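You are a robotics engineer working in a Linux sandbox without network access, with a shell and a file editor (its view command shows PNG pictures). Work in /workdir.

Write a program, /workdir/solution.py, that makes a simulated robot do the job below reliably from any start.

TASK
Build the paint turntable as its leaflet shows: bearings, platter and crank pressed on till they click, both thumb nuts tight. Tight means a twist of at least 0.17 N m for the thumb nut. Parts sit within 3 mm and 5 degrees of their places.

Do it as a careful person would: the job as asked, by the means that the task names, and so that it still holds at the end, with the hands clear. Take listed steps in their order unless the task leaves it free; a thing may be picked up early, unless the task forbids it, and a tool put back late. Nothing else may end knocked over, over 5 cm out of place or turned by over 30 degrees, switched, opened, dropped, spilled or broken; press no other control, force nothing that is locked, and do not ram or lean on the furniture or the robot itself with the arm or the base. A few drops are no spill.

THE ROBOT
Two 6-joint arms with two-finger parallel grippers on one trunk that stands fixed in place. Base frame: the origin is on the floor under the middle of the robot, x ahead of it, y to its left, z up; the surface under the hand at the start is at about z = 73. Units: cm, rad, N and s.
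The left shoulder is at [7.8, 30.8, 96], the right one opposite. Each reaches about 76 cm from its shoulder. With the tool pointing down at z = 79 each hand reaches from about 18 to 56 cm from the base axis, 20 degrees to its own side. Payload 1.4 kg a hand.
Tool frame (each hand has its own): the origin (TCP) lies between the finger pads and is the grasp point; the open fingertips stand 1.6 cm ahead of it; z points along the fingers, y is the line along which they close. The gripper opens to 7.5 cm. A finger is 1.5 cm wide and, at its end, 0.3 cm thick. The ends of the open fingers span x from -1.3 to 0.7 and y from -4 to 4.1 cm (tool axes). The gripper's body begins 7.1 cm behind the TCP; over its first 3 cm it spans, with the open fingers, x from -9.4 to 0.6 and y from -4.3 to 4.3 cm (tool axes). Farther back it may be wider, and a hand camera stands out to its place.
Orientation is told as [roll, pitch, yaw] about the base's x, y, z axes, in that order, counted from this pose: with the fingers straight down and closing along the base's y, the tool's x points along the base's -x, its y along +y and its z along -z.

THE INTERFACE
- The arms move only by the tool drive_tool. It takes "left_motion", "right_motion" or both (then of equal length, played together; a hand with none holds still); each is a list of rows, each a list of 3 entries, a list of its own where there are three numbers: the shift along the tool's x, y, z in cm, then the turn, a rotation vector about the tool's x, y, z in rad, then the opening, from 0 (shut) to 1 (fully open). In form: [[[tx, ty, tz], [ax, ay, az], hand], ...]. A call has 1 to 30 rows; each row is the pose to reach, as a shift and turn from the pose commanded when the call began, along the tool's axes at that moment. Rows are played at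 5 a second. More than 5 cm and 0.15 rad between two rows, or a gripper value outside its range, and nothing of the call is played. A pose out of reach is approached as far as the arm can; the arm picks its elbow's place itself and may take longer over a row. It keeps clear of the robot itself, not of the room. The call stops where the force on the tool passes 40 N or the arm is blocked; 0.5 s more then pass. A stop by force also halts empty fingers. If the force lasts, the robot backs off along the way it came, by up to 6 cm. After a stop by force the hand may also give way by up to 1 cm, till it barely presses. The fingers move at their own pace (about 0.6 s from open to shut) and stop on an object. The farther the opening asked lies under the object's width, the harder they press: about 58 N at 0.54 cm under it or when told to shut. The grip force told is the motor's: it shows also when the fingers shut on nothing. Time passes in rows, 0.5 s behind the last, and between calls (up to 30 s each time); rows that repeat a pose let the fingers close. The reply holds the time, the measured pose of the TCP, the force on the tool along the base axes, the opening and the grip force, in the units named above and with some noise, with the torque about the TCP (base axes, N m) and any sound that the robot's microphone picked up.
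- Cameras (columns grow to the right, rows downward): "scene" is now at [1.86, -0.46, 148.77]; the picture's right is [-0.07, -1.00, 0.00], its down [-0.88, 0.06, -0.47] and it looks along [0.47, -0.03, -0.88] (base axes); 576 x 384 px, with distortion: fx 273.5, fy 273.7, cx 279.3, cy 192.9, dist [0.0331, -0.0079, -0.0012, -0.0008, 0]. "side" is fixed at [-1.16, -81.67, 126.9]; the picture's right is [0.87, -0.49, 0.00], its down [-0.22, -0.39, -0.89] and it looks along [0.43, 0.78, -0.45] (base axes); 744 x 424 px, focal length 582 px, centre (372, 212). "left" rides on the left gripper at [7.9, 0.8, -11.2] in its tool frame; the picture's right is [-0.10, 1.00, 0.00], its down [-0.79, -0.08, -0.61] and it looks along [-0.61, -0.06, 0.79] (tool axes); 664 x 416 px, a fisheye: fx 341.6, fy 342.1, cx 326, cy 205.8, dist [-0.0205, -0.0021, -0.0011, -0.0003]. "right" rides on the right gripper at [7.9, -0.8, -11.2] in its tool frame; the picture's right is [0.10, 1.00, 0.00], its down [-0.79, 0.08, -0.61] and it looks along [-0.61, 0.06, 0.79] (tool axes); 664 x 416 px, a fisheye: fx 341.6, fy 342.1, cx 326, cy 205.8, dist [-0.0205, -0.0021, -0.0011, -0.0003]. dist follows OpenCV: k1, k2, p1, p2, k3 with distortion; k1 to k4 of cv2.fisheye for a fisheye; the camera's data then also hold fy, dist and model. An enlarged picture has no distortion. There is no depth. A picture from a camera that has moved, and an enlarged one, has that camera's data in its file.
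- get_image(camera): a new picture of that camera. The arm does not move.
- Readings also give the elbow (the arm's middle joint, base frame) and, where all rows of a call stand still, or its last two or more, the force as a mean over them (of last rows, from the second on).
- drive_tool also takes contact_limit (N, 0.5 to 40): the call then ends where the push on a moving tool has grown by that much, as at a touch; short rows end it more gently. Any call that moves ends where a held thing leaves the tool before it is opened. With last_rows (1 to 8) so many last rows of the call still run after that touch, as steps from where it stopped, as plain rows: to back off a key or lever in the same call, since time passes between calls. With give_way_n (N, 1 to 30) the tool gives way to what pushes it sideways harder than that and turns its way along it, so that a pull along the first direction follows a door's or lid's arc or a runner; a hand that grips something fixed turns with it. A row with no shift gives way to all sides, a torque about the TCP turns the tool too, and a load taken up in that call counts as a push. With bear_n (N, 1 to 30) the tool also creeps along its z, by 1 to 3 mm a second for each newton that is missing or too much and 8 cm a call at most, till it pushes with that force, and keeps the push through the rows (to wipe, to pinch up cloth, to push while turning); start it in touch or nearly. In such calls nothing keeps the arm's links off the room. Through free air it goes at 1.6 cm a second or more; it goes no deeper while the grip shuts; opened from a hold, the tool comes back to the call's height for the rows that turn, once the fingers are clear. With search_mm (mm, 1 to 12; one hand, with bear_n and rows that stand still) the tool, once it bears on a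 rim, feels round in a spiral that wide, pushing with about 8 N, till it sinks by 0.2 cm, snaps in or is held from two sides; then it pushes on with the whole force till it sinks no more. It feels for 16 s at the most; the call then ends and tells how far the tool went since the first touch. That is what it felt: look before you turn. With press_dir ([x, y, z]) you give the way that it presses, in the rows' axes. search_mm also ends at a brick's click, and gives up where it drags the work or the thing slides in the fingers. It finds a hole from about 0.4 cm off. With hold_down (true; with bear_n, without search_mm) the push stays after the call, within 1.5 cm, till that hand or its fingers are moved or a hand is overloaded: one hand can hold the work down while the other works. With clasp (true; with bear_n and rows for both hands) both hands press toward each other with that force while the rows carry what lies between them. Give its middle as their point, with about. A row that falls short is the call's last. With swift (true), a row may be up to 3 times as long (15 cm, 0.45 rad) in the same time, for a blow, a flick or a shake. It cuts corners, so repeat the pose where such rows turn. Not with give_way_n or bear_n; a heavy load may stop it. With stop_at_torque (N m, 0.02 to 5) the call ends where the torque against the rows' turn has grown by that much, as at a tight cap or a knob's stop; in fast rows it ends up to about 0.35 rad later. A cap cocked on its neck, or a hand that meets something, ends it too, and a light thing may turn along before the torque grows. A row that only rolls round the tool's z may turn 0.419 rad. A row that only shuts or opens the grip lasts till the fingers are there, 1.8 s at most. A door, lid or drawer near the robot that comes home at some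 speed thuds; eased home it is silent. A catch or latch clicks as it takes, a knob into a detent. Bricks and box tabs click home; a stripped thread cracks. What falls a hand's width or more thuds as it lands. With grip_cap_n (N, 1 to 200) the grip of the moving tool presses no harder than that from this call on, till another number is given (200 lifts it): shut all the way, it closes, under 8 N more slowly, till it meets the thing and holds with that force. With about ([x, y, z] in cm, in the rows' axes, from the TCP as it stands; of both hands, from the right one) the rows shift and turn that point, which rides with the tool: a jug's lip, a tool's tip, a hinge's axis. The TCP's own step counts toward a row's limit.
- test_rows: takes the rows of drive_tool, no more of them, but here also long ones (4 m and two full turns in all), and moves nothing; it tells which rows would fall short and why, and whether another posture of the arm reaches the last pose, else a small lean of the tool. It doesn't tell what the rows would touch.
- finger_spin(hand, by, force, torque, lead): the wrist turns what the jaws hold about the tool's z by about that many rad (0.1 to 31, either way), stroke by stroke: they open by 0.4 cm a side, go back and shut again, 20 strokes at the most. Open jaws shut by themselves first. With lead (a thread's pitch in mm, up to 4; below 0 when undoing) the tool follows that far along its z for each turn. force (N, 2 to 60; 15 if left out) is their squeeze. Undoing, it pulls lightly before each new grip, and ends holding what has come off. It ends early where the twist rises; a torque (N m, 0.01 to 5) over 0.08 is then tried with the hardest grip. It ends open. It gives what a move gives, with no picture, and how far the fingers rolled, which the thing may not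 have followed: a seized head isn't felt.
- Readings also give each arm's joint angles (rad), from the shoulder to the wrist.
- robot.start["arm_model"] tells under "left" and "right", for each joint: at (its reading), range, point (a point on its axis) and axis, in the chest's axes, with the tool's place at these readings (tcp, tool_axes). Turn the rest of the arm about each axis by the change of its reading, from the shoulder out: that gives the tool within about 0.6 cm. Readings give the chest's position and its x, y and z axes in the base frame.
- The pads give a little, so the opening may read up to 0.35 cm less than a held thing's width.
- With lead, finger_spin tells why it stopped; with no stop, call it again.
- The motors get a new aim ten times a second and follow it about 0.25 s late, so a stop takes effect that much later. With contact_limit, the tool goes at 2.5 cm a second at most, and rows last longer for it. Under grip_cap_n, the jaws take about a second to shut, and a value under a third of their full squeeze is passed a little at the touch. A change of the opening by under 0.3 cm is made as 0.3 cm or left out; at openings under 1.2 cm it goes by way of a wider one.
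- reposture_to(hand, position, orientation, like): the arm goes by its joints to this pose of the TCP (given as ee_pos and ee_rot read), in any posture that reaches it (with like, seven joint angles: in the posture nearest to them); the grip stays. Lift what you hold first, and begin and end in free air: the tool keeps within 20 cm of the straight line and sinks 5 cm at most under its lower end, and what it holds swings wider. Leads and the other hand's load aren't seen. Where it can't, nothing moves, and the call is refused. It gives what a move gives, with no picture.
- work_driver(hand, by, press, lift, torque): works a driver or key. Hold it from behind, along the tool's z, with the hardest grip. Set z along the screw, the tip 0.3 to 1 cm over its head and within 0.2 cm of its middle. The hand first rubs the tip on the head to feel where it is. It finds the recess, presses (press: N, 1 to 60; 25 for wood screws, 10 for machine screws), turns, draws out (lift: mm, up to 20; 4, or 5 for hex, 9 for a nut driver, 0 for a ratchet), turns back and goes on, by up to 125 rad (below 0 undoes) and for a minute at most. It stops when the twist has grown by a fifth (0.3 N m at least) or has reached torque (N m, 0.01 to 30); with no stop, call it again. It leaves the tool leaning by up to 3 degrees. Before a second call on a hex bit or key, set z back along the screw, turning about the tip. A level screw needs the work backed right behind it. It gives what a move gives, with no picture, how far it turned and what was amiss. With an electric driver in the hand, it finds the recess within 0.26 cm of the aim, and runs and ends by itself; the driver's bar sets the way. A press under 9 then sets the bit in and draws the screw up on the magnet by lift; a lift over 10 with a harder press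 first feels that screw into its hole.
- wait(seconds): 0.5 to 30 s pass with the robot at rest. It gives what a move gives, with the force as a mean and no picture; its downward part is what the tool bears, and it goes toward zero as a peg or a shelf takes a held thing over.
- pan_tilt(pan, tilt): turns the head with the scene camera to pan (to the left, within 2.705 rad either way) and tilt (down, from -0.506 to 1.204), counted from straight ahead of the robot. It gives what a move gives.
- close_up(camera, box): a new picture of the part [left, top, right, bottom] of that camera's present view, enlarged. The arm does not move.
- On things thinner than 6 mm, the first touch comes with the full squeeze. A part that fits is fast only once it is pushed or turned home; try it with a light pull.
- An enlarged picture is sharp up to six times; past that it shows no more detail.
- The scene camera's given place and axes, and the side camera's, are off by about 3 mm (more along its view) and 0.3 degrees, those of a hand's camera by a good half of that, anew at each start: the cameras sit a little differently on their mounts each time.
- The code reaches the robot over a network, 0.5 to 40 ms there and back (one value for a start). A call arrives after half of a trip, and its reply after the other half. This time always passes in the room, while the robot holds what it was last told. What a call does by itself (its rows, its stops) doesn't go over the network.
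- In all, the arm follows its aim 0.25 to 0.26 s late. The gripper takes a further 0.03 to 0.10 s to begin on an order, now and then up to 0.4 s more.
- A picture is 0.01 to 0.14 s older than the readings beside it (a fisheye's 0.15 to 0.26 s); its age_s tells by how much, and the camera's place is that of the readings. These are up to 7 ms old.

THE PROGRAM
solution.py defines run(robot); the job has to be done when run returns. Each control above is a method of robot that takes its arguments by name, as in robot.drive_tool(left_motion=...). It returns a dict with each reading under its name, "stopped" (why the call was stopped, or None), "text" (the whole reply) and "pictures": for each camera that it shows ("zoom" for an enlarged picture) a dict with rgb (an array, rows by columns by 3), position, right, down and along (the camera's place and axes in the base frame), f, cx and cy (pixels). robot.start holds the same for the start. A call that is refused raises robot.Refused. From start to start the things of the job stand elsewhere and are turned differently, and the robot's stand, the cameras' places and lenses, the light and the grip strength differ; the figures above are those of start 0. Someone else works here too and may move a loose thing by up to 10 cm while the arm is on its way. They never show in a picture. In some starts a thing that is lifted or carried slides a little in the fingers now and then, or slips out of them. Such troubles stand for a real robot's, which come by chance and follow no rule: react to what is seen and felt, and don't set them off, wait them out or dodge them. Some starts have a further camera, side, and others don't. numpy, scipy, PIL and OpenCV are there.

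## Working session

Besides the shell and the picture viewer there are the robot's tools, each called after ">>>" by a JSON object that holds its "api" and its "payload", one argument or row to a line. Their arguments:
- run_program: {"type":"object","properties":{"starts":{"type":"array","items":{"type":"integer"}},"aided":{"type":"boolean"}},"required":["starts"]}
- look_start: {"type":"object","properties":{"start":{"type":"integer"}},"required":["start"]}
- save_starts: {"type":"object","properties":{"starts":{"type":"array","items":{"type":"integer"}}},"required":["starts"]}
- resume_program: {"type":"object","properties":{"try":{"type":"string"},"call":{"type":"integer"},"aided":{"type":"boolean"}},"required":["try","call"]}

Start 0 reads:
clock: 0.0
left_ee_pos: [28.89, 42.19, 97.94]
left_ee_rot: [0.005, 0.011, 0.009]
left_wrist_force: [-0.8, 0.4, 0.2]
left_wrist_torque: [-0.01, 0.03, -0.03]
left_grip_width: 7.5
left_grip_force: 0.0
left_joint angles: [-0.417, 0.108, 0.0, 1.716, 1.325, 1.58, -0.408]
left_elbow: [10.4, 31.99, 122.2]
right_ee_pos: [30.98, -24.37, 99.58]
right_ee_rot: [0.009, -0.002, 0.002]
right_wrist_force: [-1.0, -0.6, 0.2]
right_wrist_torque: [0.02, -0.03, 0.0]
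right_grip_width: 7.5
right_grip_force: 0.0
right_joint angles: [0.183, 0.101, 0.0, 1.656, 1.381, 1.562, 0.182]
right_elbow: [10.6, -29.1, 122.3]
chest position: [-0.01, 0.0, 96.01]
chest axes: [[1.0, 0.0, 0.0], [0.0, 1.0, 0.0], [0.0, 0.0, 1.0]]
head pan, tilt: [-0.072, 1.075]
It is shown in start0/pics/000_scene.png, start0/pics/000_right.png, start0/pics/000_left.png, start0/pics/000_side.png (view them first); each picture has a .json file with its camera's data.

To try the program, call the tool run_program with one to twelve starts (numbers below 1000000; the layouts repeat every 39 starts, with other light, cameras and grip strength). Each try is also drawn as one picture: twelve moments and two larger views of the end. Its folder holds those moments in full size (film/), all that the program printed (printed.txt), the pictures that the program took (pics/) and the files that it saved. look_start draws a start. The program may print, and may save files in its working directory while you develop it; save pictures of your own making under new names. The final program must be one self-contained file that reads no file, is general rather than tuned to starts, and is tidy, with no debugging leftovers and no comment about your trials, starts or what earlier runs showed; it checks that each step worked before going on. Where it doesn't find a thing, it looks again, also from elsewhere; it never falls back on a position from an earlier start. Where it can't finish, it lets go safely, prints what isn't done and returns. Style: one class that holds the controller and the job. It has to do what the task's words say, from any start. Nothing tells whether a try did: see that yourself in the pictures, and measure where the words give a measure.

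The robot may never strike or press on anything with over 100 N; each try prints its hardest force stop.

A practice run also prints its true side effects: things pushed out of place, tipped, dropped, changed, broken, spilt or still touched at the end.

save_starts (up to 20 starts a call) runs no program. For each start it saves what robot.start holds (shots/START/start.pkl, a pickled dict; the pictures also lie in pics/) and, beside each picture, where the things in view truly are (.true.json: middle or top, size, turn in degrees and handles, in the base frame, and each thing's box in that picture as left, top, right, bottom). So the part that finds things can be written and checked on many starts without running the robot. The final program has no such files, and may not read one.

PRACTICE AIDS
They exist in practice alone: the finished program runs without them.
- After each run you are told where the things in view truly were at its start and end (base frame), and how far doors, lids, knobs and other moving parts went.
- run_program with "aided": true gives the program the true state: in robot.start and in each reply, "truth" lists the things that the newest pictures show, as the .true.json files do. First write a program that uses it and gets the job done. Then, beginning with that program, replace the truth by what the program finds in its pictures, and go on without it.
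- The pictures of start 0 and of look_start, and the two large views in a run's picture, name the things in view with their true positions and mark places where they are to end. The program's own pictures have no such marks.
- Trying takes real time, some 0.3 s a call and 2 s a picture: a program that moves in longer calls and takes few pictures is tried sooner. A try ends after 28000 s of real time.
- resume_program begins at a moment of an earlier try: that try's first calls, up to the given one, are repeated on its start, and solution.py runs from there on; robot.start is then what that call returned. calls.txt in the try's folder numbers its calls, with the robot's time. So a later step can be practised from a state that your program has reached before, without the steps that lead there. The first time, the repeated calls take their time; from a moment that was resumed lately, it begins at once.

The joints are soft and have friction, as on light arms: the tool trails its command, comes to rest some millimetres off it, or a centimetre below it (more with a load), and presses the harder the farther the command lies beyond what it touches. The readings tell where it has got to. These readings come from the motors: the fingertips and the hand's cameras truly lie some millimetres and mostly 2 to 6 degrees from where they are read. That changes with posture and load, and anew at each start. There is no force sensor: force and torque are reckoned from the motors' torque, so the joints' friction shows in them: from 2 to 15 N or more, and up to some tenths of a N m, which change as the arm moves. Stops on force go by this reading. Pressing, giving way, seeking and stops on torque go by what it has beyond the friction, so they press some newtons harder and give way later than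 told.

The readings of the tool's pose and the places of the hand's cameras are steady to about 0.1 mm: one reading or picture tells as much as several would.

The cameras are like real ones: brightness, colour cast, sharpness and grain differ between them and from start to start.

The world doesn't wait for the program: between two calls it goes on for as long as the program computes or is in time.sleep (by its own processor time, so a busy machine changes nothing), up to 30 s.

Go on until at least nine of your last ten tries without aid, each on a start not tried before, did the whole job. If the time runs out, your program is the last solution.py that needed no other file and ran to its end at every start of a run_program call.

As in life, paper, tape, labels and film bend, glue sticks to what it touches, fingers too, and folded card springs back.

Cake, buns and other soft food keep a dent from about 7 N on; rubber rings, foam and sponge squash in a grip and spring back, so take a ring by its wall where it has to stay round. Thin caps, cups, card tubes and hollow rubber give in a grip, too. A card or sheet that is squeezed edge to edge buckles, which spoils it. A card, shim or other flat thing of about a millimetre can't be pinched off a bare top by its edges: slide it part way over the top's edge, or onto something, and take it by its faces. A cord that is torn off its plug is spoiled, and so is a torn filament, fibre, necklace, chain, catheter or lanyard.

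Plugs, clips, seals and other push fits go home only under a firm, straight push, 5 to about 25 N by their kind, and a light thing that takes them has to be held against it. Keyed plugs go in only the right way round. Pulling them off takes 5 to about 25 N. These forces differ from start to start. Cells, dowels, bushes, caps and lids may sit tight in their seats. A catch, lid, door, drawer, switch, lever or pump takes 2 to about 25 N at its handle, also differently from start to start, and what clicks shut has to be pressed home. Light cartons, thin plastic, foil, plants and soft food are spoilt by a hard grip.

```bash
cd /workdir && ls -laR . | head -50 && for f in start0/pics/*.json; do echo $f; cat $f; echo; done
```

```text
.:
total 16
drwxr-xr-x  4 agent agent 4096 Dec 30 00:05 .
drwxr-xr-x 22 root  root  4096 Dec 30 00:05 ..
drwxr-xr-x  2 agent agent 4096 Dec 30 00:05 pics
drwxr-xr-x  3 agent agent 4096 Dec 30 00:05 start0

./pics:
total 8
drwxr-xr-x 2 agent agent 4096 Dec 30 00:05 .
drwxr-xr-x 4 agent agent 4096 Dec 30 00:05 ..

./start0:
total 12
drwxr-xr-x 3 agent agent 4096 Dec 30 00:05 .
drwxr-xr-x 4 agent agent 4096 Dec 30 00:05 ..
drwxr-xr-x 2 agent agent 4096 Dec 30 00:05 pics

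./start0/pics:
total 1756
drwxr-xr-x 2 agent agent   4096 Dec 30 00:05 .
drwxr-xr-x 3 agent agent   4096 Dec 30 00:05 ..
-rw-r--r-- 1 agent agent    276 Jan  1  1970 000_left.json
-rw-r--r-- 1 agent agent 446561 Jan  1  1970 000_left.png
-rw-r--r-- 1 agent agent    276 Jan  1  1970 000_right.json
-rw-r--r-- 1 agent agent 432452 Jan  1  1970 000_right.png
-rw-r--r-- 1 agent agent    271 Jan  1  1970 000_scene.json
-rw-r--r-- 1 agent agent 315393 Jan  1  1970 000_scene.png
-rw-r--r-- 1 agent agent    196 Jan  1  1970 000_side.json
-rw-r--r-- 1 agent agent 566616 Jan  1  1970 000_side.png
start0/pics/000_left.json
{"position": [21.18, 42.78, 109.34], "right": [0.0872, 0.9962, 0.0037], "down": [0.7945, -0.0717, 0.6029], "along": [0.6009, -0.0497, -0.7978], "f": 341.6, "cx": 326.0, "cy": 205.8, "fy": 342.1, "dist": [-0.0205, -0.0021, -0.0011, -0.0003], "model": "fisheye", "age_s": 0.213}
start0/pics/000_right.json
{"position": [23.01, -25.17, 110.78], "right": [-0.1015, 0.9948, 0.0084], "down": [0.7866, 0.0751, 0.6129], "along": [0.6091, 0.0687, -0.7901], "f": 341.6, "cx": 326.0, "cy": 205.8, "fy": 342.1, "dist": [-0.0205, -0.0021, -0.0011, -0.0003], "model": "fisheye", "age_s": 0.191}
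start0/pics/000_scene.json
{"position": [1.86, -0.46, 148.77], "right": [-0.0716, -0.9974, 0.0], "down": [-0.8778, 0.063, -0.4749], "along": [0.4737, -0.034, -0.88], "f": 273.5, "cx": 279.3, "cy": 192.9, "fy": 273.7, "dist": [0.0331, -0.0079, -0.0012, -0.0008, 0], "model": "radial", "age_s": 0.03}
start0/pics/000_side.json
{"position": [-1.16, -81.67, 126.9], "right": [0.8743, -0.4853, 0.0], "down": [-0.2179, -0.3925, -0.8936], "along": [0.4337, 0.7813, -0.4489], "f": 582.5, "cx": 372.0, "cy": 212.0, "age_s": 0.013}
```

View /workdir/start0/pics/000_scene.png

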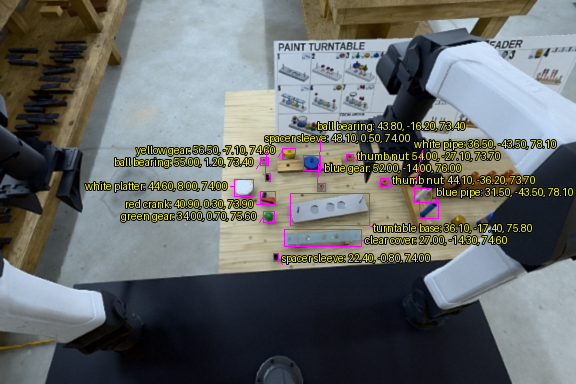

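View /workdir/start0/pics/000_right.png

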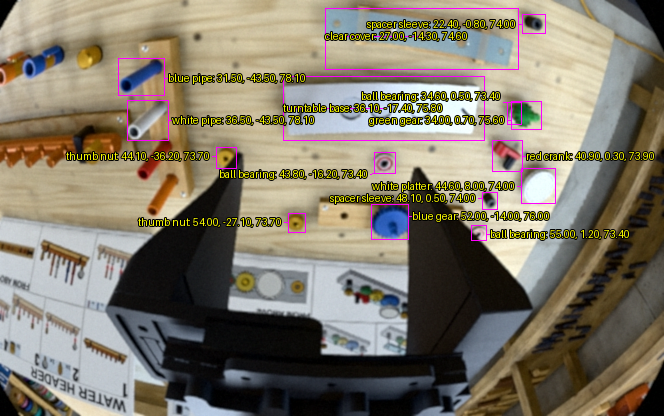

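View /workdir/start0/pics/000_left.png

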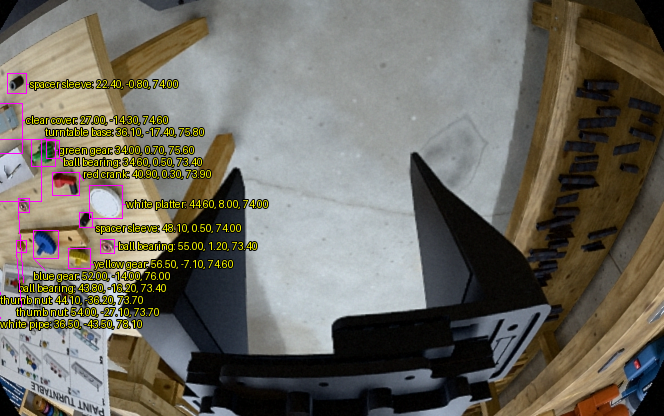

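View /workdir/start0/pics/000_side.png

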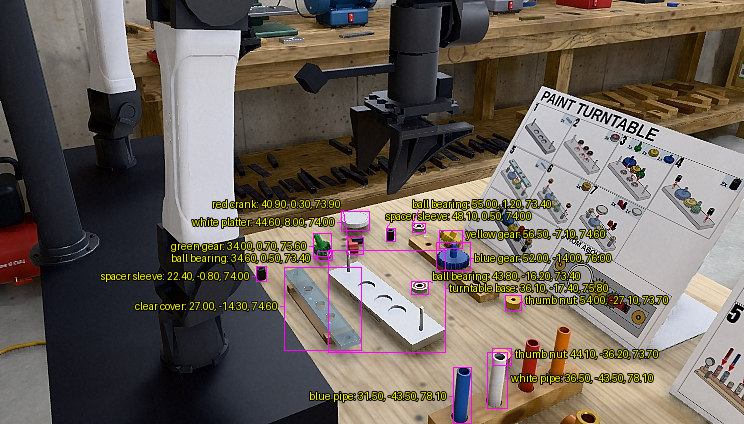

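```bash
cd /workdir && cat > solution.py <<'EOF'
import numpy as np
from PIL import Image
def run(robot):
    s = robot.start
    for k, v in s.items():
        if k not in ('pictures',):
            print(k, ':', v)
    for name, box in [('a', [520, 85, 744, 330]), ('b', [520, 90, 620, 180]), ('c', [600, 100, 744, 220]), ('d', [480, 150, 620, 260]), ('e', [540, 220, 680, 340]),('f',[240,200,460,370])]:
        r = robot.close_up(camera='side', box=box)
        Image.fromarray(r['pictures']['zoom']['rgb']).save('side_%s.png' % name)
    for name, box in [('a', [270, 35, 400, 130]), ('b', [220, 130, 400, 280])]:
        r = robot.close_up(camera='scene', box=box)
        Image.fromarray(r['pictures']['zoom']['rgb']).save('scene_%s.png' % name)
        print({k:v for k,v in r['pictures']['zoom'].items() if k!='rgb'}, r['pictures']['zoom']['rgb'].shape)
        print(r['text'])
EOF
nproc; free -g; python3 -c "import cv2, scipy, numpy; print(cv2.__version__, scipy.__version__, numpy.__version__)"; python3 --version; pip list 2>/dev/null
```

```text
2
               total        used        free      shared  buff/cache   available
Mem:               3           0           3           0           0           3
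Swap:              0           0           0
4.12.0 1.16.1 2.3.5
Python 3.13.15
```

>>> {"api": "run_program", "payload": {
  "starts": [0],
  "aided": true
}}

```text
start 0: the program ran to its end; ended at 1 s after 8 calls; force stops 0; side effects: none; picture: runs/001_start0/film.png
truly, at the start (base frame, cm): turntable base middle [36.1, -17.4, 75.8], turned -84.0 degrees; blue gear middle [52.0, -14.0, 76.0], turned -90.0 degrees; yellow gear middle [56.5, -7.1, 74.6], turned -90.0 degrees; green gear middle [34.0, 0.7, 75.6], turned -62.0 degrees; spacer sleeve middle [48.1, 0.5, 74.0], turned 150.0 degrees; spacer sleeve middle [22.4, -0.8, 74.0], turned -1.0 degrees; clear cover middle [27.0, -14.3, 74.6], turned -90.0 degrees; ball bearing middle [43.8, -16.2, 73.4], turned 126.0 degrees; ball bearing middle [55.0, 1.2, 73.4], turned -111.0 degrees; ball bearing middle [34.6, 0.5, 73.4], turned -21.0 degrees; thumb nut middle [44.1, -36.2, 73.7], turned -132.0 degrees; thumb nut middle [54.0, -27.1, 73.7], turned 63.0 degrees; white platter middle [44.6, 8.0, 74.0], turned -165.0 degrees; red crank middle [40.9, 0.3, 73.9], turned 71.0 degrees; blue pipe middle [31.5, -43.5, 78.1], turned 90.0 degrees; white pipe middle [36.5, -43.5, 78.1], turned 90.0 degrees
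truly, at the end (base frame, cm): turntable base middle [36.1, -17.4, 75.8], turned -84.0 degrees; blue gear middle [52.0, -14.0, 76.0], turned -90.0 degrees; yellow gear middle [56.5, -7.1, 74.6], turned -90.0 degrees; green gear middle [34.0, 0.7, 75.6], turned -62.0 degrees; spacer sleeve middle [48.1, 0.5, 74.0], turned 150.0 degrees; spacer sleeve middle [22.4, -0.8, 74.0], turned -1.0 degrees; clear cover middle [27.0, -14.3, 74.6], turned -90.0 degrees; ball bearing middle [43.8, -16.2, 73.4], turned 126.0 degrees; ball bearing middle [55.0, 1.2, 73.4], turned -111.0 degrees; ball bearing middle [34.6, 0.5, 73.4], turned -21.0 degrees; thumb nut middle [44.1, -36.2, 73.7], turned -132.0 degrees; thumb nut middle [54.0, -27.1, 73.7], turned 63.0 degrees; white platter middle [44.6, 8.0, 74.0], turned -165.0 degrees; red crank middle [40.9, 0.3, 73.9], turned 71.0 degrees; blue pipe middle [31.5, -43.5, 78.1], turned 90.0 degrees; white pipe middle [36.5, -43.5, 78.1], turned 90.0 degrees
_z': [73.0, 75.1]}, {'name': 'red crank', 'centre': [40.9, 0.3, 73.9], 'size': [4.5, 2.0, 3.0], 'yaw': 71.0, 'tilt': 90, 'foot_top_z': [72.7, 75.1]}, {'name': 'blue pipe', 'centre': [31.5, -43.5, 78.1], 'size': [1.6, 1.6, 9.0], 'yaw': 90.0, 'tilt': 0, 'foot_top_z': [73.6, 82.6]}, {'name': 'white pipe', 'centre': [36.5, -43.5, 78.1], 'size': [1.6, 1.6, 9.0], 'yaw': 90.0, 'tilt': 0, 'foot_top_z': [73.6, 82.6]}]
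arm_model : {'left': {'at': [-0.41626, 0.10856, 0.0, 1.71566, 1.32505, 1.58022, -0.40753], 'range': [[-2.58309, 3.01942], [-1.53589, 2.05949], [0.0, 0.0], [0.03491, 3.05433], [-1.53589, 1.53589], [0.03491, 3.10669], [-2.05949, 2.05949]], 'point': [[6.0, 30.0, -4.09], [7.83, 30.81, 0.0], [7.83, 30.81, 0.0], [10.44, 31.96, 26.24], [33.51, 42.16, 25.91], [37.07, 43.74, 18.48], [33.42, 42.16, 14.98]], 'axis': [[0.0, 0.0, -1.0], [-0.4043, 0.9146, 0.0], [0.0, 0.0, 0.0], [-0.4043, 0.9146, 0.0], [-0.4043, 0.9146, 0.0], [0.9146, 0.4043, -0.0076], [0.0108, -0.0056, 0.9999]], 'slides': [False, False, False, False, False, False, False], 'tcp': [28.88, 42.19, 1.93], 'tool_axes': [[-0.9999, -0.0087, 0.0108], [-0.0086, 0.9999, 0.0057], [-0.0108, 0.0056, -0.9999]]}, 'right': {'at': [0.18396, 0.1014, 0.0, 1.65632, 1.38125, 1.5619, 0.18221], 'range': [[-2.58309, 3.01942], [-1.53589, 2.05949], [0.0, 0.0], [0.03491, 3.05433], [-1.53589, 1.53589], [0.03491, 3.10669], [-2.05949, 2.05949]], 'point': [[6.0, -30.0, -4.09], [7.97, -29.63, 0.0], [7.97, -29.63, 0.0], [10.59, -29.14, 26.26], [35.35, -24.54, 27.61], [39.26, -23.81, 20.22], [35.38, -24.5, 16.68]], 'axis': [[0.0, 0.0, 1.0], [-0.1829, 0.9831, 0.0], [0.0, 0.0, 0.0], [-0.1829, 0.9831, 0.0], [-0.1829, 0.9831, 0.0], [-0.9831, -0.1829, -0.0027], [0.001, 0.0093, -1.0]], 'slides': [False, False, False, False, False, False, False], 'tcp': [30.99, -24.39, 3.58], 'tool_axes': [[-1.0, -0.0018, -0.001], [-0.0018, 1.0, 0.0093], [0.001, 0.0093, -1.0]]}}
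{'position': array([  1.86,  -0.46, 148.77]), 'right': array([-0.0716, -0.9974,  0.    ]), 'down': array([-0.8778,  0.063 , -0.4749]), 'along': array([ 0.4737, -0.034 , -0.88  ]), 'f': 1121.8, 'cx': 61.2, 'cy': 639.4, 'age_s': 0.018} (384, 576, 3)
4.10 times; it has an f, cx and cy of its own
{'position': array([  1.86,  -0.46, 148.77]), 'right': array([-0.0716, -0.9974,  0.    ]), 'down': array([-0.8778,  0.063 , -0.4749]), 'along': array([ 0.4737, -0.034 , -0.88  ]), 'f': 702.3, 'cx': 209.7, 'cy': 160.9, 'age_s': 0.034} (384, 576, 3)
2.57 times; it has an f, cx and cy of its own
```

>>> {"api": "save_starts", "payload": {
  "starts": [0,1,2,3,4,5,6,7,8,9,10,11,12,13,14,15,16,17,18,19]
}}

```text
shots/0: start.pkl, pics/000_scene.true.json, pics/000_right.true.json, pics/000_left.true.json, pics/000_side.true.json
shots/1: start.pkl, pics/000_scene.true.json, pics/000_right.true.json, pics/000_left.true.json, pics/000_side.true.json
shots/2: start.pkl, pics/000_scene.true.json, pics/000_right.true.json, pics/000_left.true.json, pics/000_side.true.json
shots/3: start.pkl, pics/000_scene.true.json, pics/000_right.true.json, pics/000_left.true.json, pics/000_side.true.json
shots/4: start.pkl, pics/000_scene.true.json, pics/000_right.true.json, pics/000_left.true.json, pics/000_side.true.json
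shots/5: start.pkl, pics/000_scene.true.json, pics/000_right.true.json, pics/000_left.true.json, pics/000_side.true.json
shots/6: start.pkl, pics/000_scene.true.json, pics/000_right.true.json, pics/000_left.true.json, pics/000_side.true.json
shots/7: start.pkl, pics/000_scene.true.json, pics/000_right.true.json, pics/000_left.true.json, pics/000_side.true.json
shots/8: start.pkl, pics/000_scene.true.json, pics/000_right.true.json, pics/000_left.true.json, pics/000_side.true.json
shots/9: start.pkl, pics/000_scene.true.json, pics/000_right.true.json, pics/000_left.true.json, pics/000_side.true.json
shots/10: start.pkl, pics/000_scene.true.json, pics/000_right.true.json, pics/000_left.true.json, pics/000_side.true.json
shots/11: start.pkl, pics/000_scene.true.json, pics/000_right.true.json, pics/000_left.true.json, pics/000_side.true.json
shots/12: start.pkl, pics/000_scene.true.json, pics/000_right.true.json, pics/000_left.true.json, pics/000_side.true.json
shots/13: start.pkl, pics/000_scene.true.json, pics/000_right.true.json, pics/000_left.true.json, pics/000_side.true.json
shots/14: start.pkl, pics/000_scene.true.json, pics/000_right.true.json, pics/000_left.true.json, pics/000_side.true.json
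shots/15: start.pkl, pics/000_scene.true.json, pics/000_right.true.json, pics/000_left.true.json, pics/000_side.true.json
shots/16: start.pkl, pics/000_scene.true.json, pics/000_right.true.json, pics/000_left.true.json, pics/000_side.true.json
shots/17: start.pkl, pics/000_scene.true.json, pics/000_right.true.json, pics/000_left.true.json, pics/000_side.true.json
shots/18: start.pkl, pics/000_scene.true.json, pics/000_right.true.json, pics/000_left.true.json, pics/000_side.true.json
shots/19: start.pkl, pics/000_scene.true.json, pics/000_right.true.json, pics/000_left.true.json, pics/000_side.true.json
```

```bash
cd /workdir && ls -R runs/001_start0 | head -50; cat runs/001_start0/printed.txt | head -c 6000; cat runs/001_start0/calls.txt
```

```text
runs/001_start0:
calls.txt
film
film.png
pics
printed.txt
scene_a.png
scene_b.png
side_a.png
side_b.png
side_c.png
side_d.png
side_e.png
side_f.png
solution.py

runs/001_start0/film:
00_0s.png
01_0s.png
02_0s.png
03_0s.png
04_0s.png
05_0s.png
06_1s.png
07_1s.png
08_1s.png
09_1s.png
10_1s.png
11_1s.png

runs/001_start0/pics:
000_left.json
000_left.png
000_right.json
000_right.png
000_scene.json
000_scene.png
000_side.json
000_side.png
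001_zoom.json
001_zoom.png
002_zoom.json
002_zoom.png
003_zoom.json
003_zoom.png
004_zoom.json
004_zoom.png
005_zoom.json
005_zoom.png
006_zoom.json
stopped : None
text : clock: 0.0
left_ee_pos: [28.89, 42.19, 97.94]
left_ee_rot: [0.005, 0.011, 0.009]
left_wrist_force: [-0.8, 0.4, 0.2]
left_wrist_torque: [-0.01, 0.03, -0.03]
left_grip_width: 7.5
left_grip_force: 0.0
left_joint angles: [-0.417, 0.108, 0.0, 1.716, 1.325, 1.58, -0.408]
left_elbow: [10.4, 31.99, 122.2]
right_ee_pos: [30.98, -24.37, 99.58]
right_ee_rot: [0.009, -0.002, 0.002]
right_wrist_force: [-1.0, -0.6, 0.2]
right_wrist_torque: [0.02, -0.03, 0.0]
right_grip_width: 7.5
right_grip_force: 0.0
right_joint angles: [0.183, 0.101, 0.0, 1.656, 1.381, 1.562, 0.182]
right_elbow: [10.6, -29.1, 122.3]
chest position: [-0.01, 0.0, 96.01]
chest axes: [[1.0, 0.0, 0.0], [0.0, 1.0, 0.0], [0.0, 0.0, 1.0]]
head pan, tilt: [-0.072, 1.075]
clock : 0.0
left_ee_pos : [28.89, 42.19, 97.94]
left_ee_rot : [0.005, 0.011, 0.009]
left_wrist_force : [-0.8, 0.4, 0.2]
left_wrist_torque : [-0.01, 0.03, -0.03]
left_grip_width : 7.5
left_grip_force : 0.0
left_joint angles : [-0.417, 0.108, 0.0, 1.716, 1.325, 1.58, -0.408]
left_elbow : [10.4, 31.99, 122.2]
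right_ee_pos : [30.98, -24.37, 99.58]
right_ee_rot : [0.009, -0.002, 0.002]
right_wrist_force : [-1.0, -0.6, 0.2]
right_wrist_torque : [0.02, -0.03, 0.0]
right_grip_width : 7.5
right_grip_force : 0.0
right_joint angles : [0.183, 0.101, 0.0, 1.656, 1.381, 1.562, 0.182]
right_elbow : [10.6, -29.1, 122.3]
chest position : [-0.01, 0.0, 96.01]
chest axes : [[1.0, 0.0, 0.0], [0.0, 1.0, 0.0], [0.0, 0.0, 1.0]]
head pan, tilt : [-0.072, 1.075]
truth : [{'name': 'turntable base', 'centre': [36.1, -17.4, 75.8], 'size': [22.5, 6.0, 5.5], 'yaw': -84.0, 'tilt': 0, 'foot_top_z': [73.0, 78.5]}, {'name': 'blue gear', 'centre': [52.0, -14.0, 76.0], 'size': [5.6, 5.5, 4.7], 'yaw': -90.0, 'tilt': 0, 'foot_top_z': [73.6, 78.3]}, {'name': 'yellow gear', 'centre': [56.5, -7.1, 74.6], 'size': [4.4, 4.4, 3.3], 'yaw': -90.0, 'tilt': 29, 'foot_top_z': [72.0, 77.3]}, {'name': 'green gear', 'centre': [34.0, 0.7, 75.6], 'size': [3.2, 3.1, 4.7], 'yaw': -62.0, 'tilt': 18, 'foot_top_z': [72.7, 78.5]}, {'name': 'spacer sleeve', 'centre': [48.1, 0.5, 74.0], 'size': [1.6, 1.6, 2.0], 'yaw': 150.0, 'tilt': 0, 'foot_top_z': [73.0, 75.0]}, {'name': 'spacer sleeve', 'centre': [22.4, -0.8, 74.0], 'size': [1.6, 1.6, 2.0], 'yaw': -1.0, 'tilt': 0, 'foot_top_z': [73.0, 75.0]}, {'name': 'clear cover', 'centre': [27.0, -14.3, 74.6], 'size': [21.3, 3.2, 0.8], 'yaw': -90.0, 'tilt': 0, 'foot_top_z': [74.2, 75.0]}, {'name': 'ball bearing', 'centre': [43.8, -16.2, 73.4], 'size': [2.6, 2.6, 0.8], 'yaw': 126.0, 'tilt': 0, 'foot_top_z': [73.0, 73.8]}, {'name': 'ball bearing', 'centre': [55.0, 1.2, 73.4], 'size': [2.6, 2.6, 0.8], 'yaw': -111.0, 'tilt': 0, 'foot_top_z': [73.0, 73.8]}, {'name': 'ball bearing', 'centre': [34.6, 0.5, 73.4], 'size': [2.6, 2.6, 0.8], 'yaw': -21.0, 'tilt': 0, 'foot_top_z': [73.0, 73.8]}, {'name': 'thumb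 nut', 'centre': [44.1, -36.2, 73.7], 'size': [2.4, 2.4, 1.4], 'yaw': -132.0, 'tilt': 0, 'foot_top_z': [73.0, 74.4]}, {'name': 'thumb nut', 'centre': [54.0, -27.1, 73.7], 'size': [2.4, 2.4, 1.4], 'yaw': 63.0, 'tilt': 0, 'foot_top_z': [73.0, 74.4]}, {'name': 'white platter', 'centre': [44.6, 8.0, 74.0], 'size': [5.6, 5.6, 2.1], 'yaw': -165.0, 'tilt': 0, 'foot_top_z': [73.0, 75.1]}, {'name': 'red crank', 'centre': [40.9, 0.3, 73.9], 'size': [4.5, 2.0, 3.0], 'yaw': 71.0, 'tilt': 90, 'foot_top_z': [72.7, 75.1]}, {'name': 'blue pipe', 'centre': [31.5, -43.5, 78.1], 'size': [1.6, 1.6, 9.0], 'yaw': 90.0, 'tilt': 0, 'foot_top_z': [73.6, 82.6]}, {'name': 'white pipe', 'centre': [36.5, -43.5, 78.1], 'size': [1.6, 1.6, 9.0], 'yaw': 90.0, 'tilt': 0, 'foot_top_z': [73.6, 82.6]}]
arm_model : {'left': {'at': [-0.41626, 0.10856, 0.0, 1.71566, 1.32505, 1.58022, -0.40753], 'range': [[-2.58309, 3.01942], [-1.53589, 2.05949], [0.0, 0.0], [0.03491, 3.05433], [-1.53589, 1.53589], [0.03491, 3.10669], [-2.05949, 2.05949]], 'point': [[6.0, 30.0, -4.09], [7.83, 30.81, 0.0], [7.83, 30.81, 0.0], [10.44, 31.96, 26.24], [33.51, 42.16, 25.91], [37.07, 43.74, 18.48], [33.42, 42.16, 14.98]], 'axis': [[0.0, 0.0, -1.0], [-0.4043, 0.9146, 0.0], [0.0, 0.0, 0.0], [-0.4043, 0.9146, 0.0], [-0.4043, 0.9146, 0.0], [0.9146, 0.4043, -0.0076], [0.0108, -0.0056, 0.9999]], 'slides': [False, False, False, False, False, False, False], 'tcp': [28.88, 42.19, 1.93], 'tool_axes': [[-0.9999, -0.0087, 0.0108], [-0.0086, 0.9999, 0.0057], [-0.0108, 0.0056, -0.9999]]}, 'right': {'at': [0.18396, 0.1014, 0.0, 1.65632, 1.38125, 1.5619, 0.18221], 'range': [[-2.58309, 3.01942], [-1.53589, 2.05949], [0.0, 0.0], [0.03491, 3.05433], [-1.53589, 1.53589], [0.03491, 3.10669], [-2.05949, 2.05949]], 'point': [[6.0, -30.0, -4.09], [7.97, -29.63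, 0.0], [7.97, -29.63, 0.0], [10.59, -29.14, 26.26], [35.35, -24.54, 27.61], [39.26, -23.81, 20.22], [35.38, -24.5, 16.68]], 'axis': [[0.0, 0.0, 1.0], [-0.1829, 0.9831, 0.0], [0.0, 0.0, 0.0], [-0.1829, 0.9831, 0.0], [-0.1829, 0.9831, 0.0], [-0.9831, -0.1829, -0.0027], [0.001, 0.0093, -1.0]], 'slides': [False, False, False, False, False, False, False], 'tcp': [30.99, -24.39, 3.58], 'tool_axes': [[-1.0, -0.0018, -0.001], [-0.0018, 1.0, 0.0093], [0.001, 0.0093, -1.0]]}}
{'position': array([  1.86,  -0.46, 148.77]), 'right': array([-0.0716, -0.9974,  0.    ]), 'down': array([-0.8778,  0.063 , -0.4749]), 'along': array([ 0.4737, -0.034 , -0.88  ]), 'f': 1121.8, 'cx': 61.2, 'cy': 639.4, 'age_s': 0.018} (384, 576, 3)
4.10 times; it has an f, cx and cy of its own
{'position': array([  1.86,  -0.46, 148.77]), 'right': array([-0.0716, -0.9974,  0.    ]), 'down': array([-0.8778,  0.063 , -0.4749]), 'along': array([ 0.4737, -0.034 , -0.88  ]), 'f': 702.3, 'cx': 209.7, 'cy': 160.9, 'age_s': 0.034} (384, 576, 3)
2.57 times; it has an f, cx and cy of its own
1 0.1 s close_up
2 0.2 s close_up
3 0.4 s close_up
4 0.6 s close_up
5 0.8 s close_up
6 1.0 s close_up
7 1.2 s close_up
8 1.3 s close_up
```

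View /workdir/runs/001_start0/film.png

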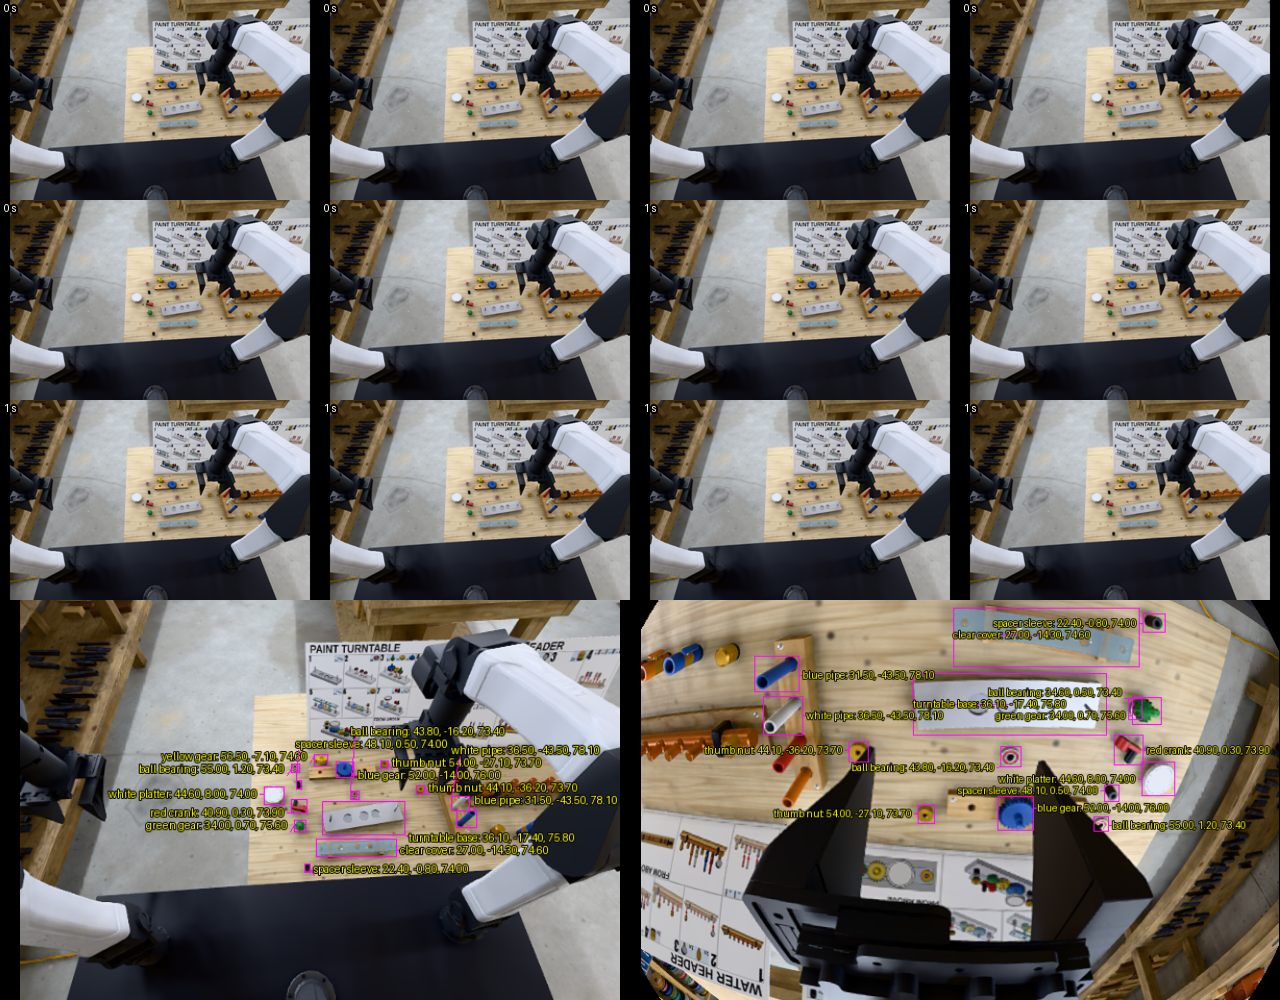

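View /workdir/runs/001_start0/side_a.png

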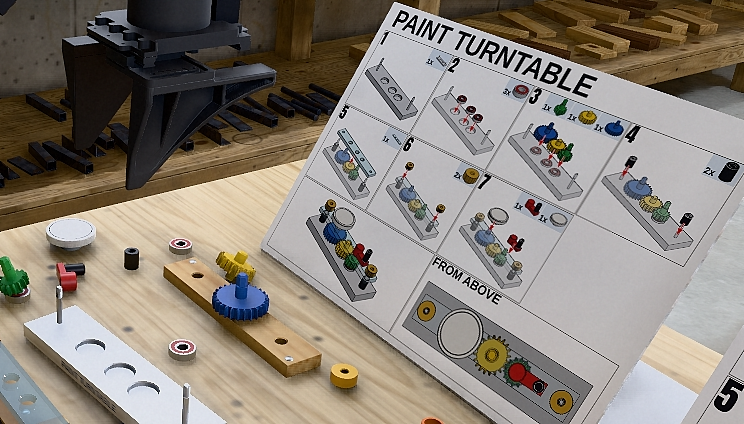

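View /workdir/runs/001_start0/scene_a.png

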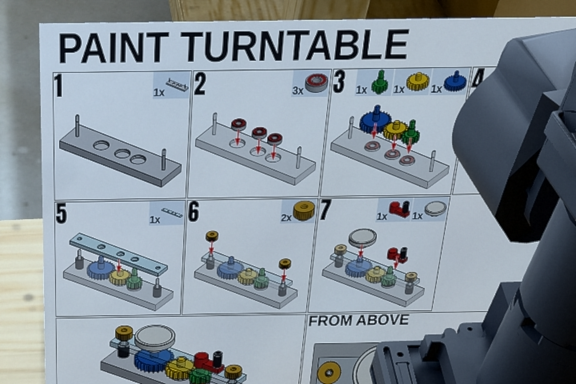

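View /workdir/runs/001_start0/side_f.png

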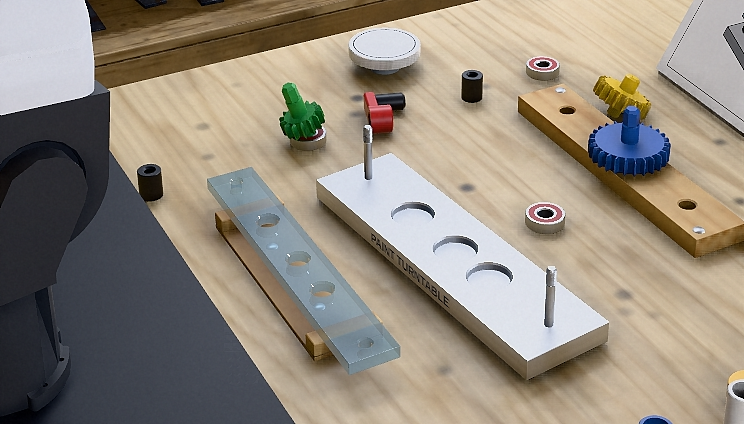

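View /workdir/runs/001_start0/scene_b.png

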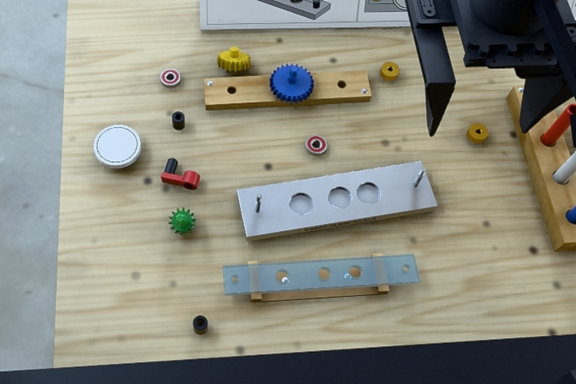

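```bash
cd /workdir && cat > summ.py <<'EOF'
import json,glob,sys,os,pickle
for s in sys.argv[1:]:
    d=pickle.load(open(f'shots/{s}/start.pkl','rb'))
    things={}
    for f in sorted(glob.glob(f'shots/{s}/pics/*.true.json')):
        j=json.load(open(f))
        for t in (j if isinstance(j,list) else j.get('things',j)):
            things[(t['name'],tuple(t.get('centre',t.get('top'))))]=t
    print('==',s,list(d['pictures']),'L',d['left_ee_pos'],'R',d['right_ee_pos'],d['head pan, tilt'])
    for k,t in sorted(things.items()):
        if 'pipe' in t['name']: continue
        print('   %-15s'%t['name'],t.get('centre'),t['size'],t['yaw'],t['tilt'])
EOF
head -c 600 shots/1/pics/000_scene.true.json; python3 summ.py 1 2 3 4 5 6
```

```text
{"time_s": 0.0, "things": [{"name": "turntable base", "centre": [57.8, -7.4, 75.8], "size": [22.5, 6.0, 5.5], "yaw": -98.0, "tilt": 0, "foot_top_z": [73.0, 78.5], "box": [247, 162, 317, 182]}, {"name": "blue gear", "centre": [67.0, -9.0, 76.0], "size": [5.6, 5.5, 4.7], "yaw": -90.0, "tilt": 0, "foot_top_z": [73.6, 78.3], "box": [275, 141, 291, 156]}, {"name": "yellow gear", "centre": [63.1, 11.8, 74.7], "size": [4.4, 4.4, 3.3], "yaw": 141.0, "tilt": 0, "foot_top_z": [73.0, 76.3]}, {"name": "green gear", "centre": [48.1, -23.2, 75.3], "size": [3.2, 3.1, 4.7], "yaw": 145.0, "tilt": 0, "foot_top_== 1 ['scene', 'right', 'left', 'side'] L [32.41, 8.58, 94.91] R [38.0, -23.58, 94.95] [-0.105, 1.004]
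   ball bearing    [35.9, -7.6, 73.4] [2.6, 2.6, 0.8] -3.0 0
   ball bearing    [39.2, 14.1, 73.4] [2.6, 2.6, 0.8] 11.0 0
   ball bearing    [48.2, 0.1, 73.4] [2.6, 2.6, 0.8] 171.0 0
   blue gear       [67.0, -9.0, 76.0] [5.6, 5.5, 4.7] -90.0 0
   clear cover     [42.0, -9.3, 74.6] [21.3, 3.2, 0.8] -90.0 0
   green gear      [48.1, -23.2, 75.3] [3.2, 3.1, 4.7] 145.0 0
   red crank       [48.1, -12.1, 73.9] [4.5, 2.0, 3.0] 65.0 90
   spacer sleeve   [40.0, 5.0, 74.0] [1.6, 1.6, 2.0] -110.0 0
   spacer sleeve   [70.4, 10.1, 74.0] [1.6, 1.6, 2.0] -75.0 0
   thumb nut       [39.4, -32.7, 73.7] [2.4, 2.4, 1.4] -126.0 0
   thumb nut       [45.1, -29.0, 73.7] [2.4, 2.4, 1.4] 30.0 0
   turntable base  [57.8, -7.4, 75.8] [22.5, 6.0, 5.5] -98.0 0
   white platter   [47.9, 10.9, 74.0] [5.6, 5.6, 2.1] 174.0 0
   yellow gear     [63.1, 11.8, 74.7] [4.4, 4.4, 3.3] 141.0 0
== 2 ['scene', 'right', 'left', 'side'] L [28.81, 16.66, 100.75] R [35.34, -47.99, 95.04] [0.068, 1.037]
   ball bearing    [32.0, -1.7, 73.4] [2.6, 2.6, 0.8] -35.0 0
   ball bearing    [32.5, 12.6, 73.4] [2.6, 2.6, 0.8] -131.0 0
   ball bearing    [53.8, 17.7, 73.4] [2.6, 2.6, 0.8] 63.0 0
   blue gear       [62.0, -4.0, 76.0] [5.6, 5.5, 4.7] -90.0 0
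   blue valve      [38.2, -50.6, 76.2] [2.6, 3.6, 6.4] -145.0 0
   clear cover     [37.0, -4.2, 74.6] [21.3, 3.2, 0.8] -90.0 0
   green gear      [41.7, 16.9, 75.3] [3.2, 3.1, 4.7] -82.0 0
   red crank       [38.0, -20.1, 73.9] [4.5, 2.0, 3.0] 92.0 90
   spacer sleeve   [37.4, 10.6, 74.0] [1.6, 1.6, 2.0] -32.0 0
   spacer sleeve   [51.4, -23.5, 74.0] [1.6, 1.6, 2.0] -152.0 0
   stop cap        [39.5, -44.0, 74.5] [2.6, 2.6, 3.0] 90.0 0
   thumb nut       [32.2, -15.8, 73.7] [2.4, 2.4, 1.4] -161.0 0
   thumb nut       [49.0, -16.8, 73.7] [2.4, 2.4, 1.4] 152.0 0
   turntable base  [50.3, -0.2, 75.8] [22.5, 6.0, 5.5] -115.0 0
   white platter   [67.6, 15.0, 74.0] [5.6, 5.6, 2.1] 96.0 0
   yellow gear     [62.0, 3.5, 75.3] [4.4, 4.4, 3.3] -70.0 0
== 3 ['scene', 'right', 'left', 'side'] L [28.02, 43.32, 97.12] R [33.14, -21.25, 94.83] [-0.138, 1.056]
   ball bearing    [33.0, -0.5, 73.4] [2.6, 2.6, 0.8] 152.0 0
   ball bearing    [56.4, -7.1, 73.4] [2.6, 2.6, 0.8] -139.0 0
   ball bearing    [65.0, 2.5, 73.4] [2.6, 2.6, 0.8] -13.0 0
   blue gear       [58.2, -7.2, 75.5] [5.6, 5.5, 4.7] -128.0 8
   clear cover     [37.0, -14.3, 74.6] [21.3, 3.2, 0.8] -90.0 0
   green gear      [57.2, 1.9, 75.3] [3.2, 3.1, 4.7] -126.0 0
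   red crank       [57.2, -28.9, 73.9] [4.5, 2.0, 3.0] -57.0 90
   spacer sleeve   [59.7, 9.2, 74.0] [1.6, 1.6, 2.0] -19.0 0
   spacer sleeve   [68.3, 11.4, 74.0] [1.6, 1.6, 2.0] -156.0 0
   thumb nut       [47.5, -34.8, 73.7] [2.4, 2.4, 1.4] -41.0 0
   thumb nut       [56.0, -15.4, 73.7] [2.4, 2.4, 1.4] 114.0 0
   turntable base  [46.4, -12.9, 75.8] [22.5, 6.0, 5.5] -88.0 0
   white platter   [42.3, 5.8, 74.0] [5.6, 5.6, 2.1] -116.0 0
   yellow gear     [29.2, -22.1, 74.7] [4.4, 4.4, 3.3] -61.0 0
== 4 ['scene', 'right', 'left', 'side'] L [29.81, 15.32, 99.06] R [35.25, -17.5, 94.86] [-0.089, 1.035]
   ball bearing    [33.6, 9.9, 73.4] [2.6, 2.6, 0.8] 33.0 0
   ball bearing    [45.9, 12.6, 73.4] [2.6, 2.6, 0.8] 96.0 0
   ball bearing    [60.8, 5.9, 73.4] [2.6, 2.6, 0.8] -120.0 0
   blue gear       [58.4, -6.6, 75.3] [5.6, 5.5, 4.7] 89.0 22
   clear cover     [37.1, -8.9, 74.6] [21.3, 3.2, 0.8] -88.0 0
   green gear      [45.0, 12.2, 76.1] [3.2, 3.1, 4.7] -119.0 0
   red crank       [36.8, -27.3, 73.9] [4.5, 2.0, 3.0] 158.0 90
   spacer sleeve   [31.7, -0.4, 74.0] [1.6, 1.6, 2.0] 174.0 0
   spacer sleeve   [42.5, -3.7, 74.0] [1.6, 1.6, 2.0] 60.0 0
   thumb nut       [45.0, -30.7, 73.7] [2.4, 2.4, 1.4] 68.0 0
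   thumb nut       [57.6, -23.5, 73.7] [2.4, 2.4, 1.4] -95.0 0
   turntable base  [50.6, -8.6, 75.8] [22.5, 6.0, 5.5] -87.0 0
   white platter   [58.5, 12.3, 74.0] [5.6, 5.6, 2.1] 175.0 0
   yellow gear     [40.4, 6.1, 74.7] [4.4, 4.4, 3.3] 84.0 0
== 5 ['scene', 'right', 'left', 'side'] L [29.97, 39.56, 97.18] R [28.51, -27.19, 97.9] [-0.216, 1.009]
   ball bearing    [29.4, 5.0, 73.4] [2.6, 2.6, 0.8] 124.0 0
   ball bearing    [41.0, 5.5, 73.4] [2.6, 2.6, 0.8] 174.0 0
   ball bearing    [58.1, -1.0, 73.4] [2.6, 2.6, 0.8] -87.0 0
   blue gear       [62.0, -14.0, 76.0] [5.6, 5.5, 4.7] -90.0 0
   clear cover     [37.0, -14.3, 74.6] [21.3, 3.2, 0.8] -90.0 0
   green gear      [64.7, -38.2, 75.3] [3.2, 3.1, 4.7] -122.0 0
   red crank       [55.4, -35.7, 73.9] [4.5, 2.0, 3.0] -167.0 90
   spacer sleeve   [37.0, -0.5, 74.0] [1.6, 1.6, 2.0] 147.0 0
   spacer sleeve   [52.6, 12.5, 74.0] [1.6, 1.6, 2.0] -168.0 0
   thumb nut       [34.5, -36.9, 73.7] [2.4, 2.4, 1.4] 75.0 0
   thumb nut       [48.0, -2.8, 73.7] [2.4, 2.4, 1.4] -77.0 0
   turntable base  [47.1, -19.6, 75.8] [22.5, 6.0, 5.5] 101.0 0
   white platter   [65.6, -5.9, 74.1] [5.6, 5.6, 2.1] -64.0 4
   yellow gear     [46.8, 3.2, 74.7] [4.4, 4.4, 3.3] 74.0 0
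== 6 ['scene', 'right', 'left', 'side'] L [31.21, 36.26, 94.56] R [33.52, -30.63, 94.76] [-0.176, 1.089]
   ball bearing    [21.8, -17.2, 73.4] [2.6, 2.6, 0.8] -7.0 0
   ball bearing    [25.0, 7.7, 73.4] [2.6, 2.6, 0.8] 99.0 0
   ball bearing    [38.3, 1.0, 73.4] [2.6, 2.6, 0.8] 5.0 0
   blue gear       [46.6, -3.6, 75.3] [5.6, 5.5, 4.7] 48.0 22
   clear cover     [27.0, -14.3, 74.6] [21.3, 3.2, 0.8] -90.0 0
   green gear      [44.2, -32.1, 75.3] [3.2, 3.1, 4.7] 105.0 0
   red crank       [55.0, -28.8, 73.9] [4.5, 2.0, 3.0] -115.0 90
   spacer sleeve   [47.0, 13.0, 74.0] [1.6, 1.6, 2.0] 126.0 0
   spacer sleeve   [52.4, 8.8, 74.0] [1.6, 1.6, 2.0] -70.0 0
   thumb nut       [28.3, -35.2, 73.7] [2.4, 2.4, 1.4] -157.0 0
   thumb nut       [44.8, -18.9, 73.7] [2.4, 2.4, 1.4] -129.0 0
   turntable base  [35.7, -18.3, 75.8] [22.5, 6.0, 5.5] -97.0 0
   white platter   [32.3, 8.3, 74.0] [5.6, 5.6, 2.1] 67.0 0
   yellow gear     [52.1, -36.2, 74.7] [4.4, 4.4, 3.3] 58.0 0
```

>>> {"api": "save_starts", "payload": {
  "starts": [20,21,22,23,24,25,26,27,28,29,30,31,32,33,34,35,36,37,38,39]
}}

```text
shots/20: start.pkl, pics/000_scene.true.json, pics/000_right.true.json, pics/000_left.true.json, pics/000_side.true.json
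shots/21: start.pkl, pics/000_scene.true.json, pics/000_right.true.json, pics/000_left.true.json, pics/000_side.true.json
shots/22: start.pkl, pics/000_scene.true.json, pics/000_right.true.json, pics/000_left.true.json, pics/000_side.true.json
shots/23: start.pkl, pics/000_scene.true.json, pics/000_right.true.json, pics/000_left.true.json, pics/000_side.true.json
shots/24: start.pkl, pics/000_scene.true.json, pics/000_right.true.json, pics/000_left.true.json, pics/000_side.true.json
shots/25: start.pkl, pics/000_scene.true.json, pics/000_right.true.json, pics/000_left.true.json, pics/000_side.true.json
shots/26: start.pkl, pics/000_scene.true.json, pics/000_right.true.json, pics/000_left.true.json, pics/000_side.true.json
shots/27: start.pkl, pics/000_scene.true.json, pics/000_right.true.json, pics/000_left.true.json, pics/000_side.true.json
shots/28: start.pkl, pics/000_scene.true.json, pics/000_right.true.json, pics/000_left.true.json, pics/000_side.true.json
shots/29: start.pkl, pics/000_scene.true.json, pics/000_right.true.json, pics/000_left.true.json, pics/000_side.true.json
shots/30: start.pkl, pics/000_scene.true.json, pics/000_right.true.json, pics/000_left.true.json, pics/000_side.true.json
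shots/31: start.pkl, pics/000_scene.true.json, pics/000_right.true.json, pics/000_left.true.json, pics/000_side.true.json
shots/32: start.pkl, pics/000_scene.true.json, pics/000_right.true.json, pics/000_left.true.json, pics/000_side.true.json
shots/33: start.pkl, pics/000_scene.true.json, pics/000_right.true.json, pics/000_left.true.json, pics/000_side.true.json
shots/34: start.pkl, pics/000_scene.true.json, pics/000_right.true.json, pics/000_left.true.json, pics/000_side.true.json
shots/35: start.pkl, pics/000_scene.true.json, pics/000_right.true.json, pics/000_left.true.json, pics/000_side.true.json
shots/36: start.pkl, pics/000_scene.true.json, pics/000_right.true.json, pics/000_left.true.json, pics/000_side.true.json
shots/37: start.pkl, pics/000_scene.true.json, pics/000_right.true.json, pics/000_left.true.json, pics/000_side.true.json
shots/38: start.pkl, pics/000_scene.true.json, pics/000_right.true.json, pics/000_left.true.json, pics/000_side.true.json
shots/39: start.pkl, pics/000_scene.true.json, pics/000_right.true.json, pics/000_left.true.json, pics/000_side.true.json
```

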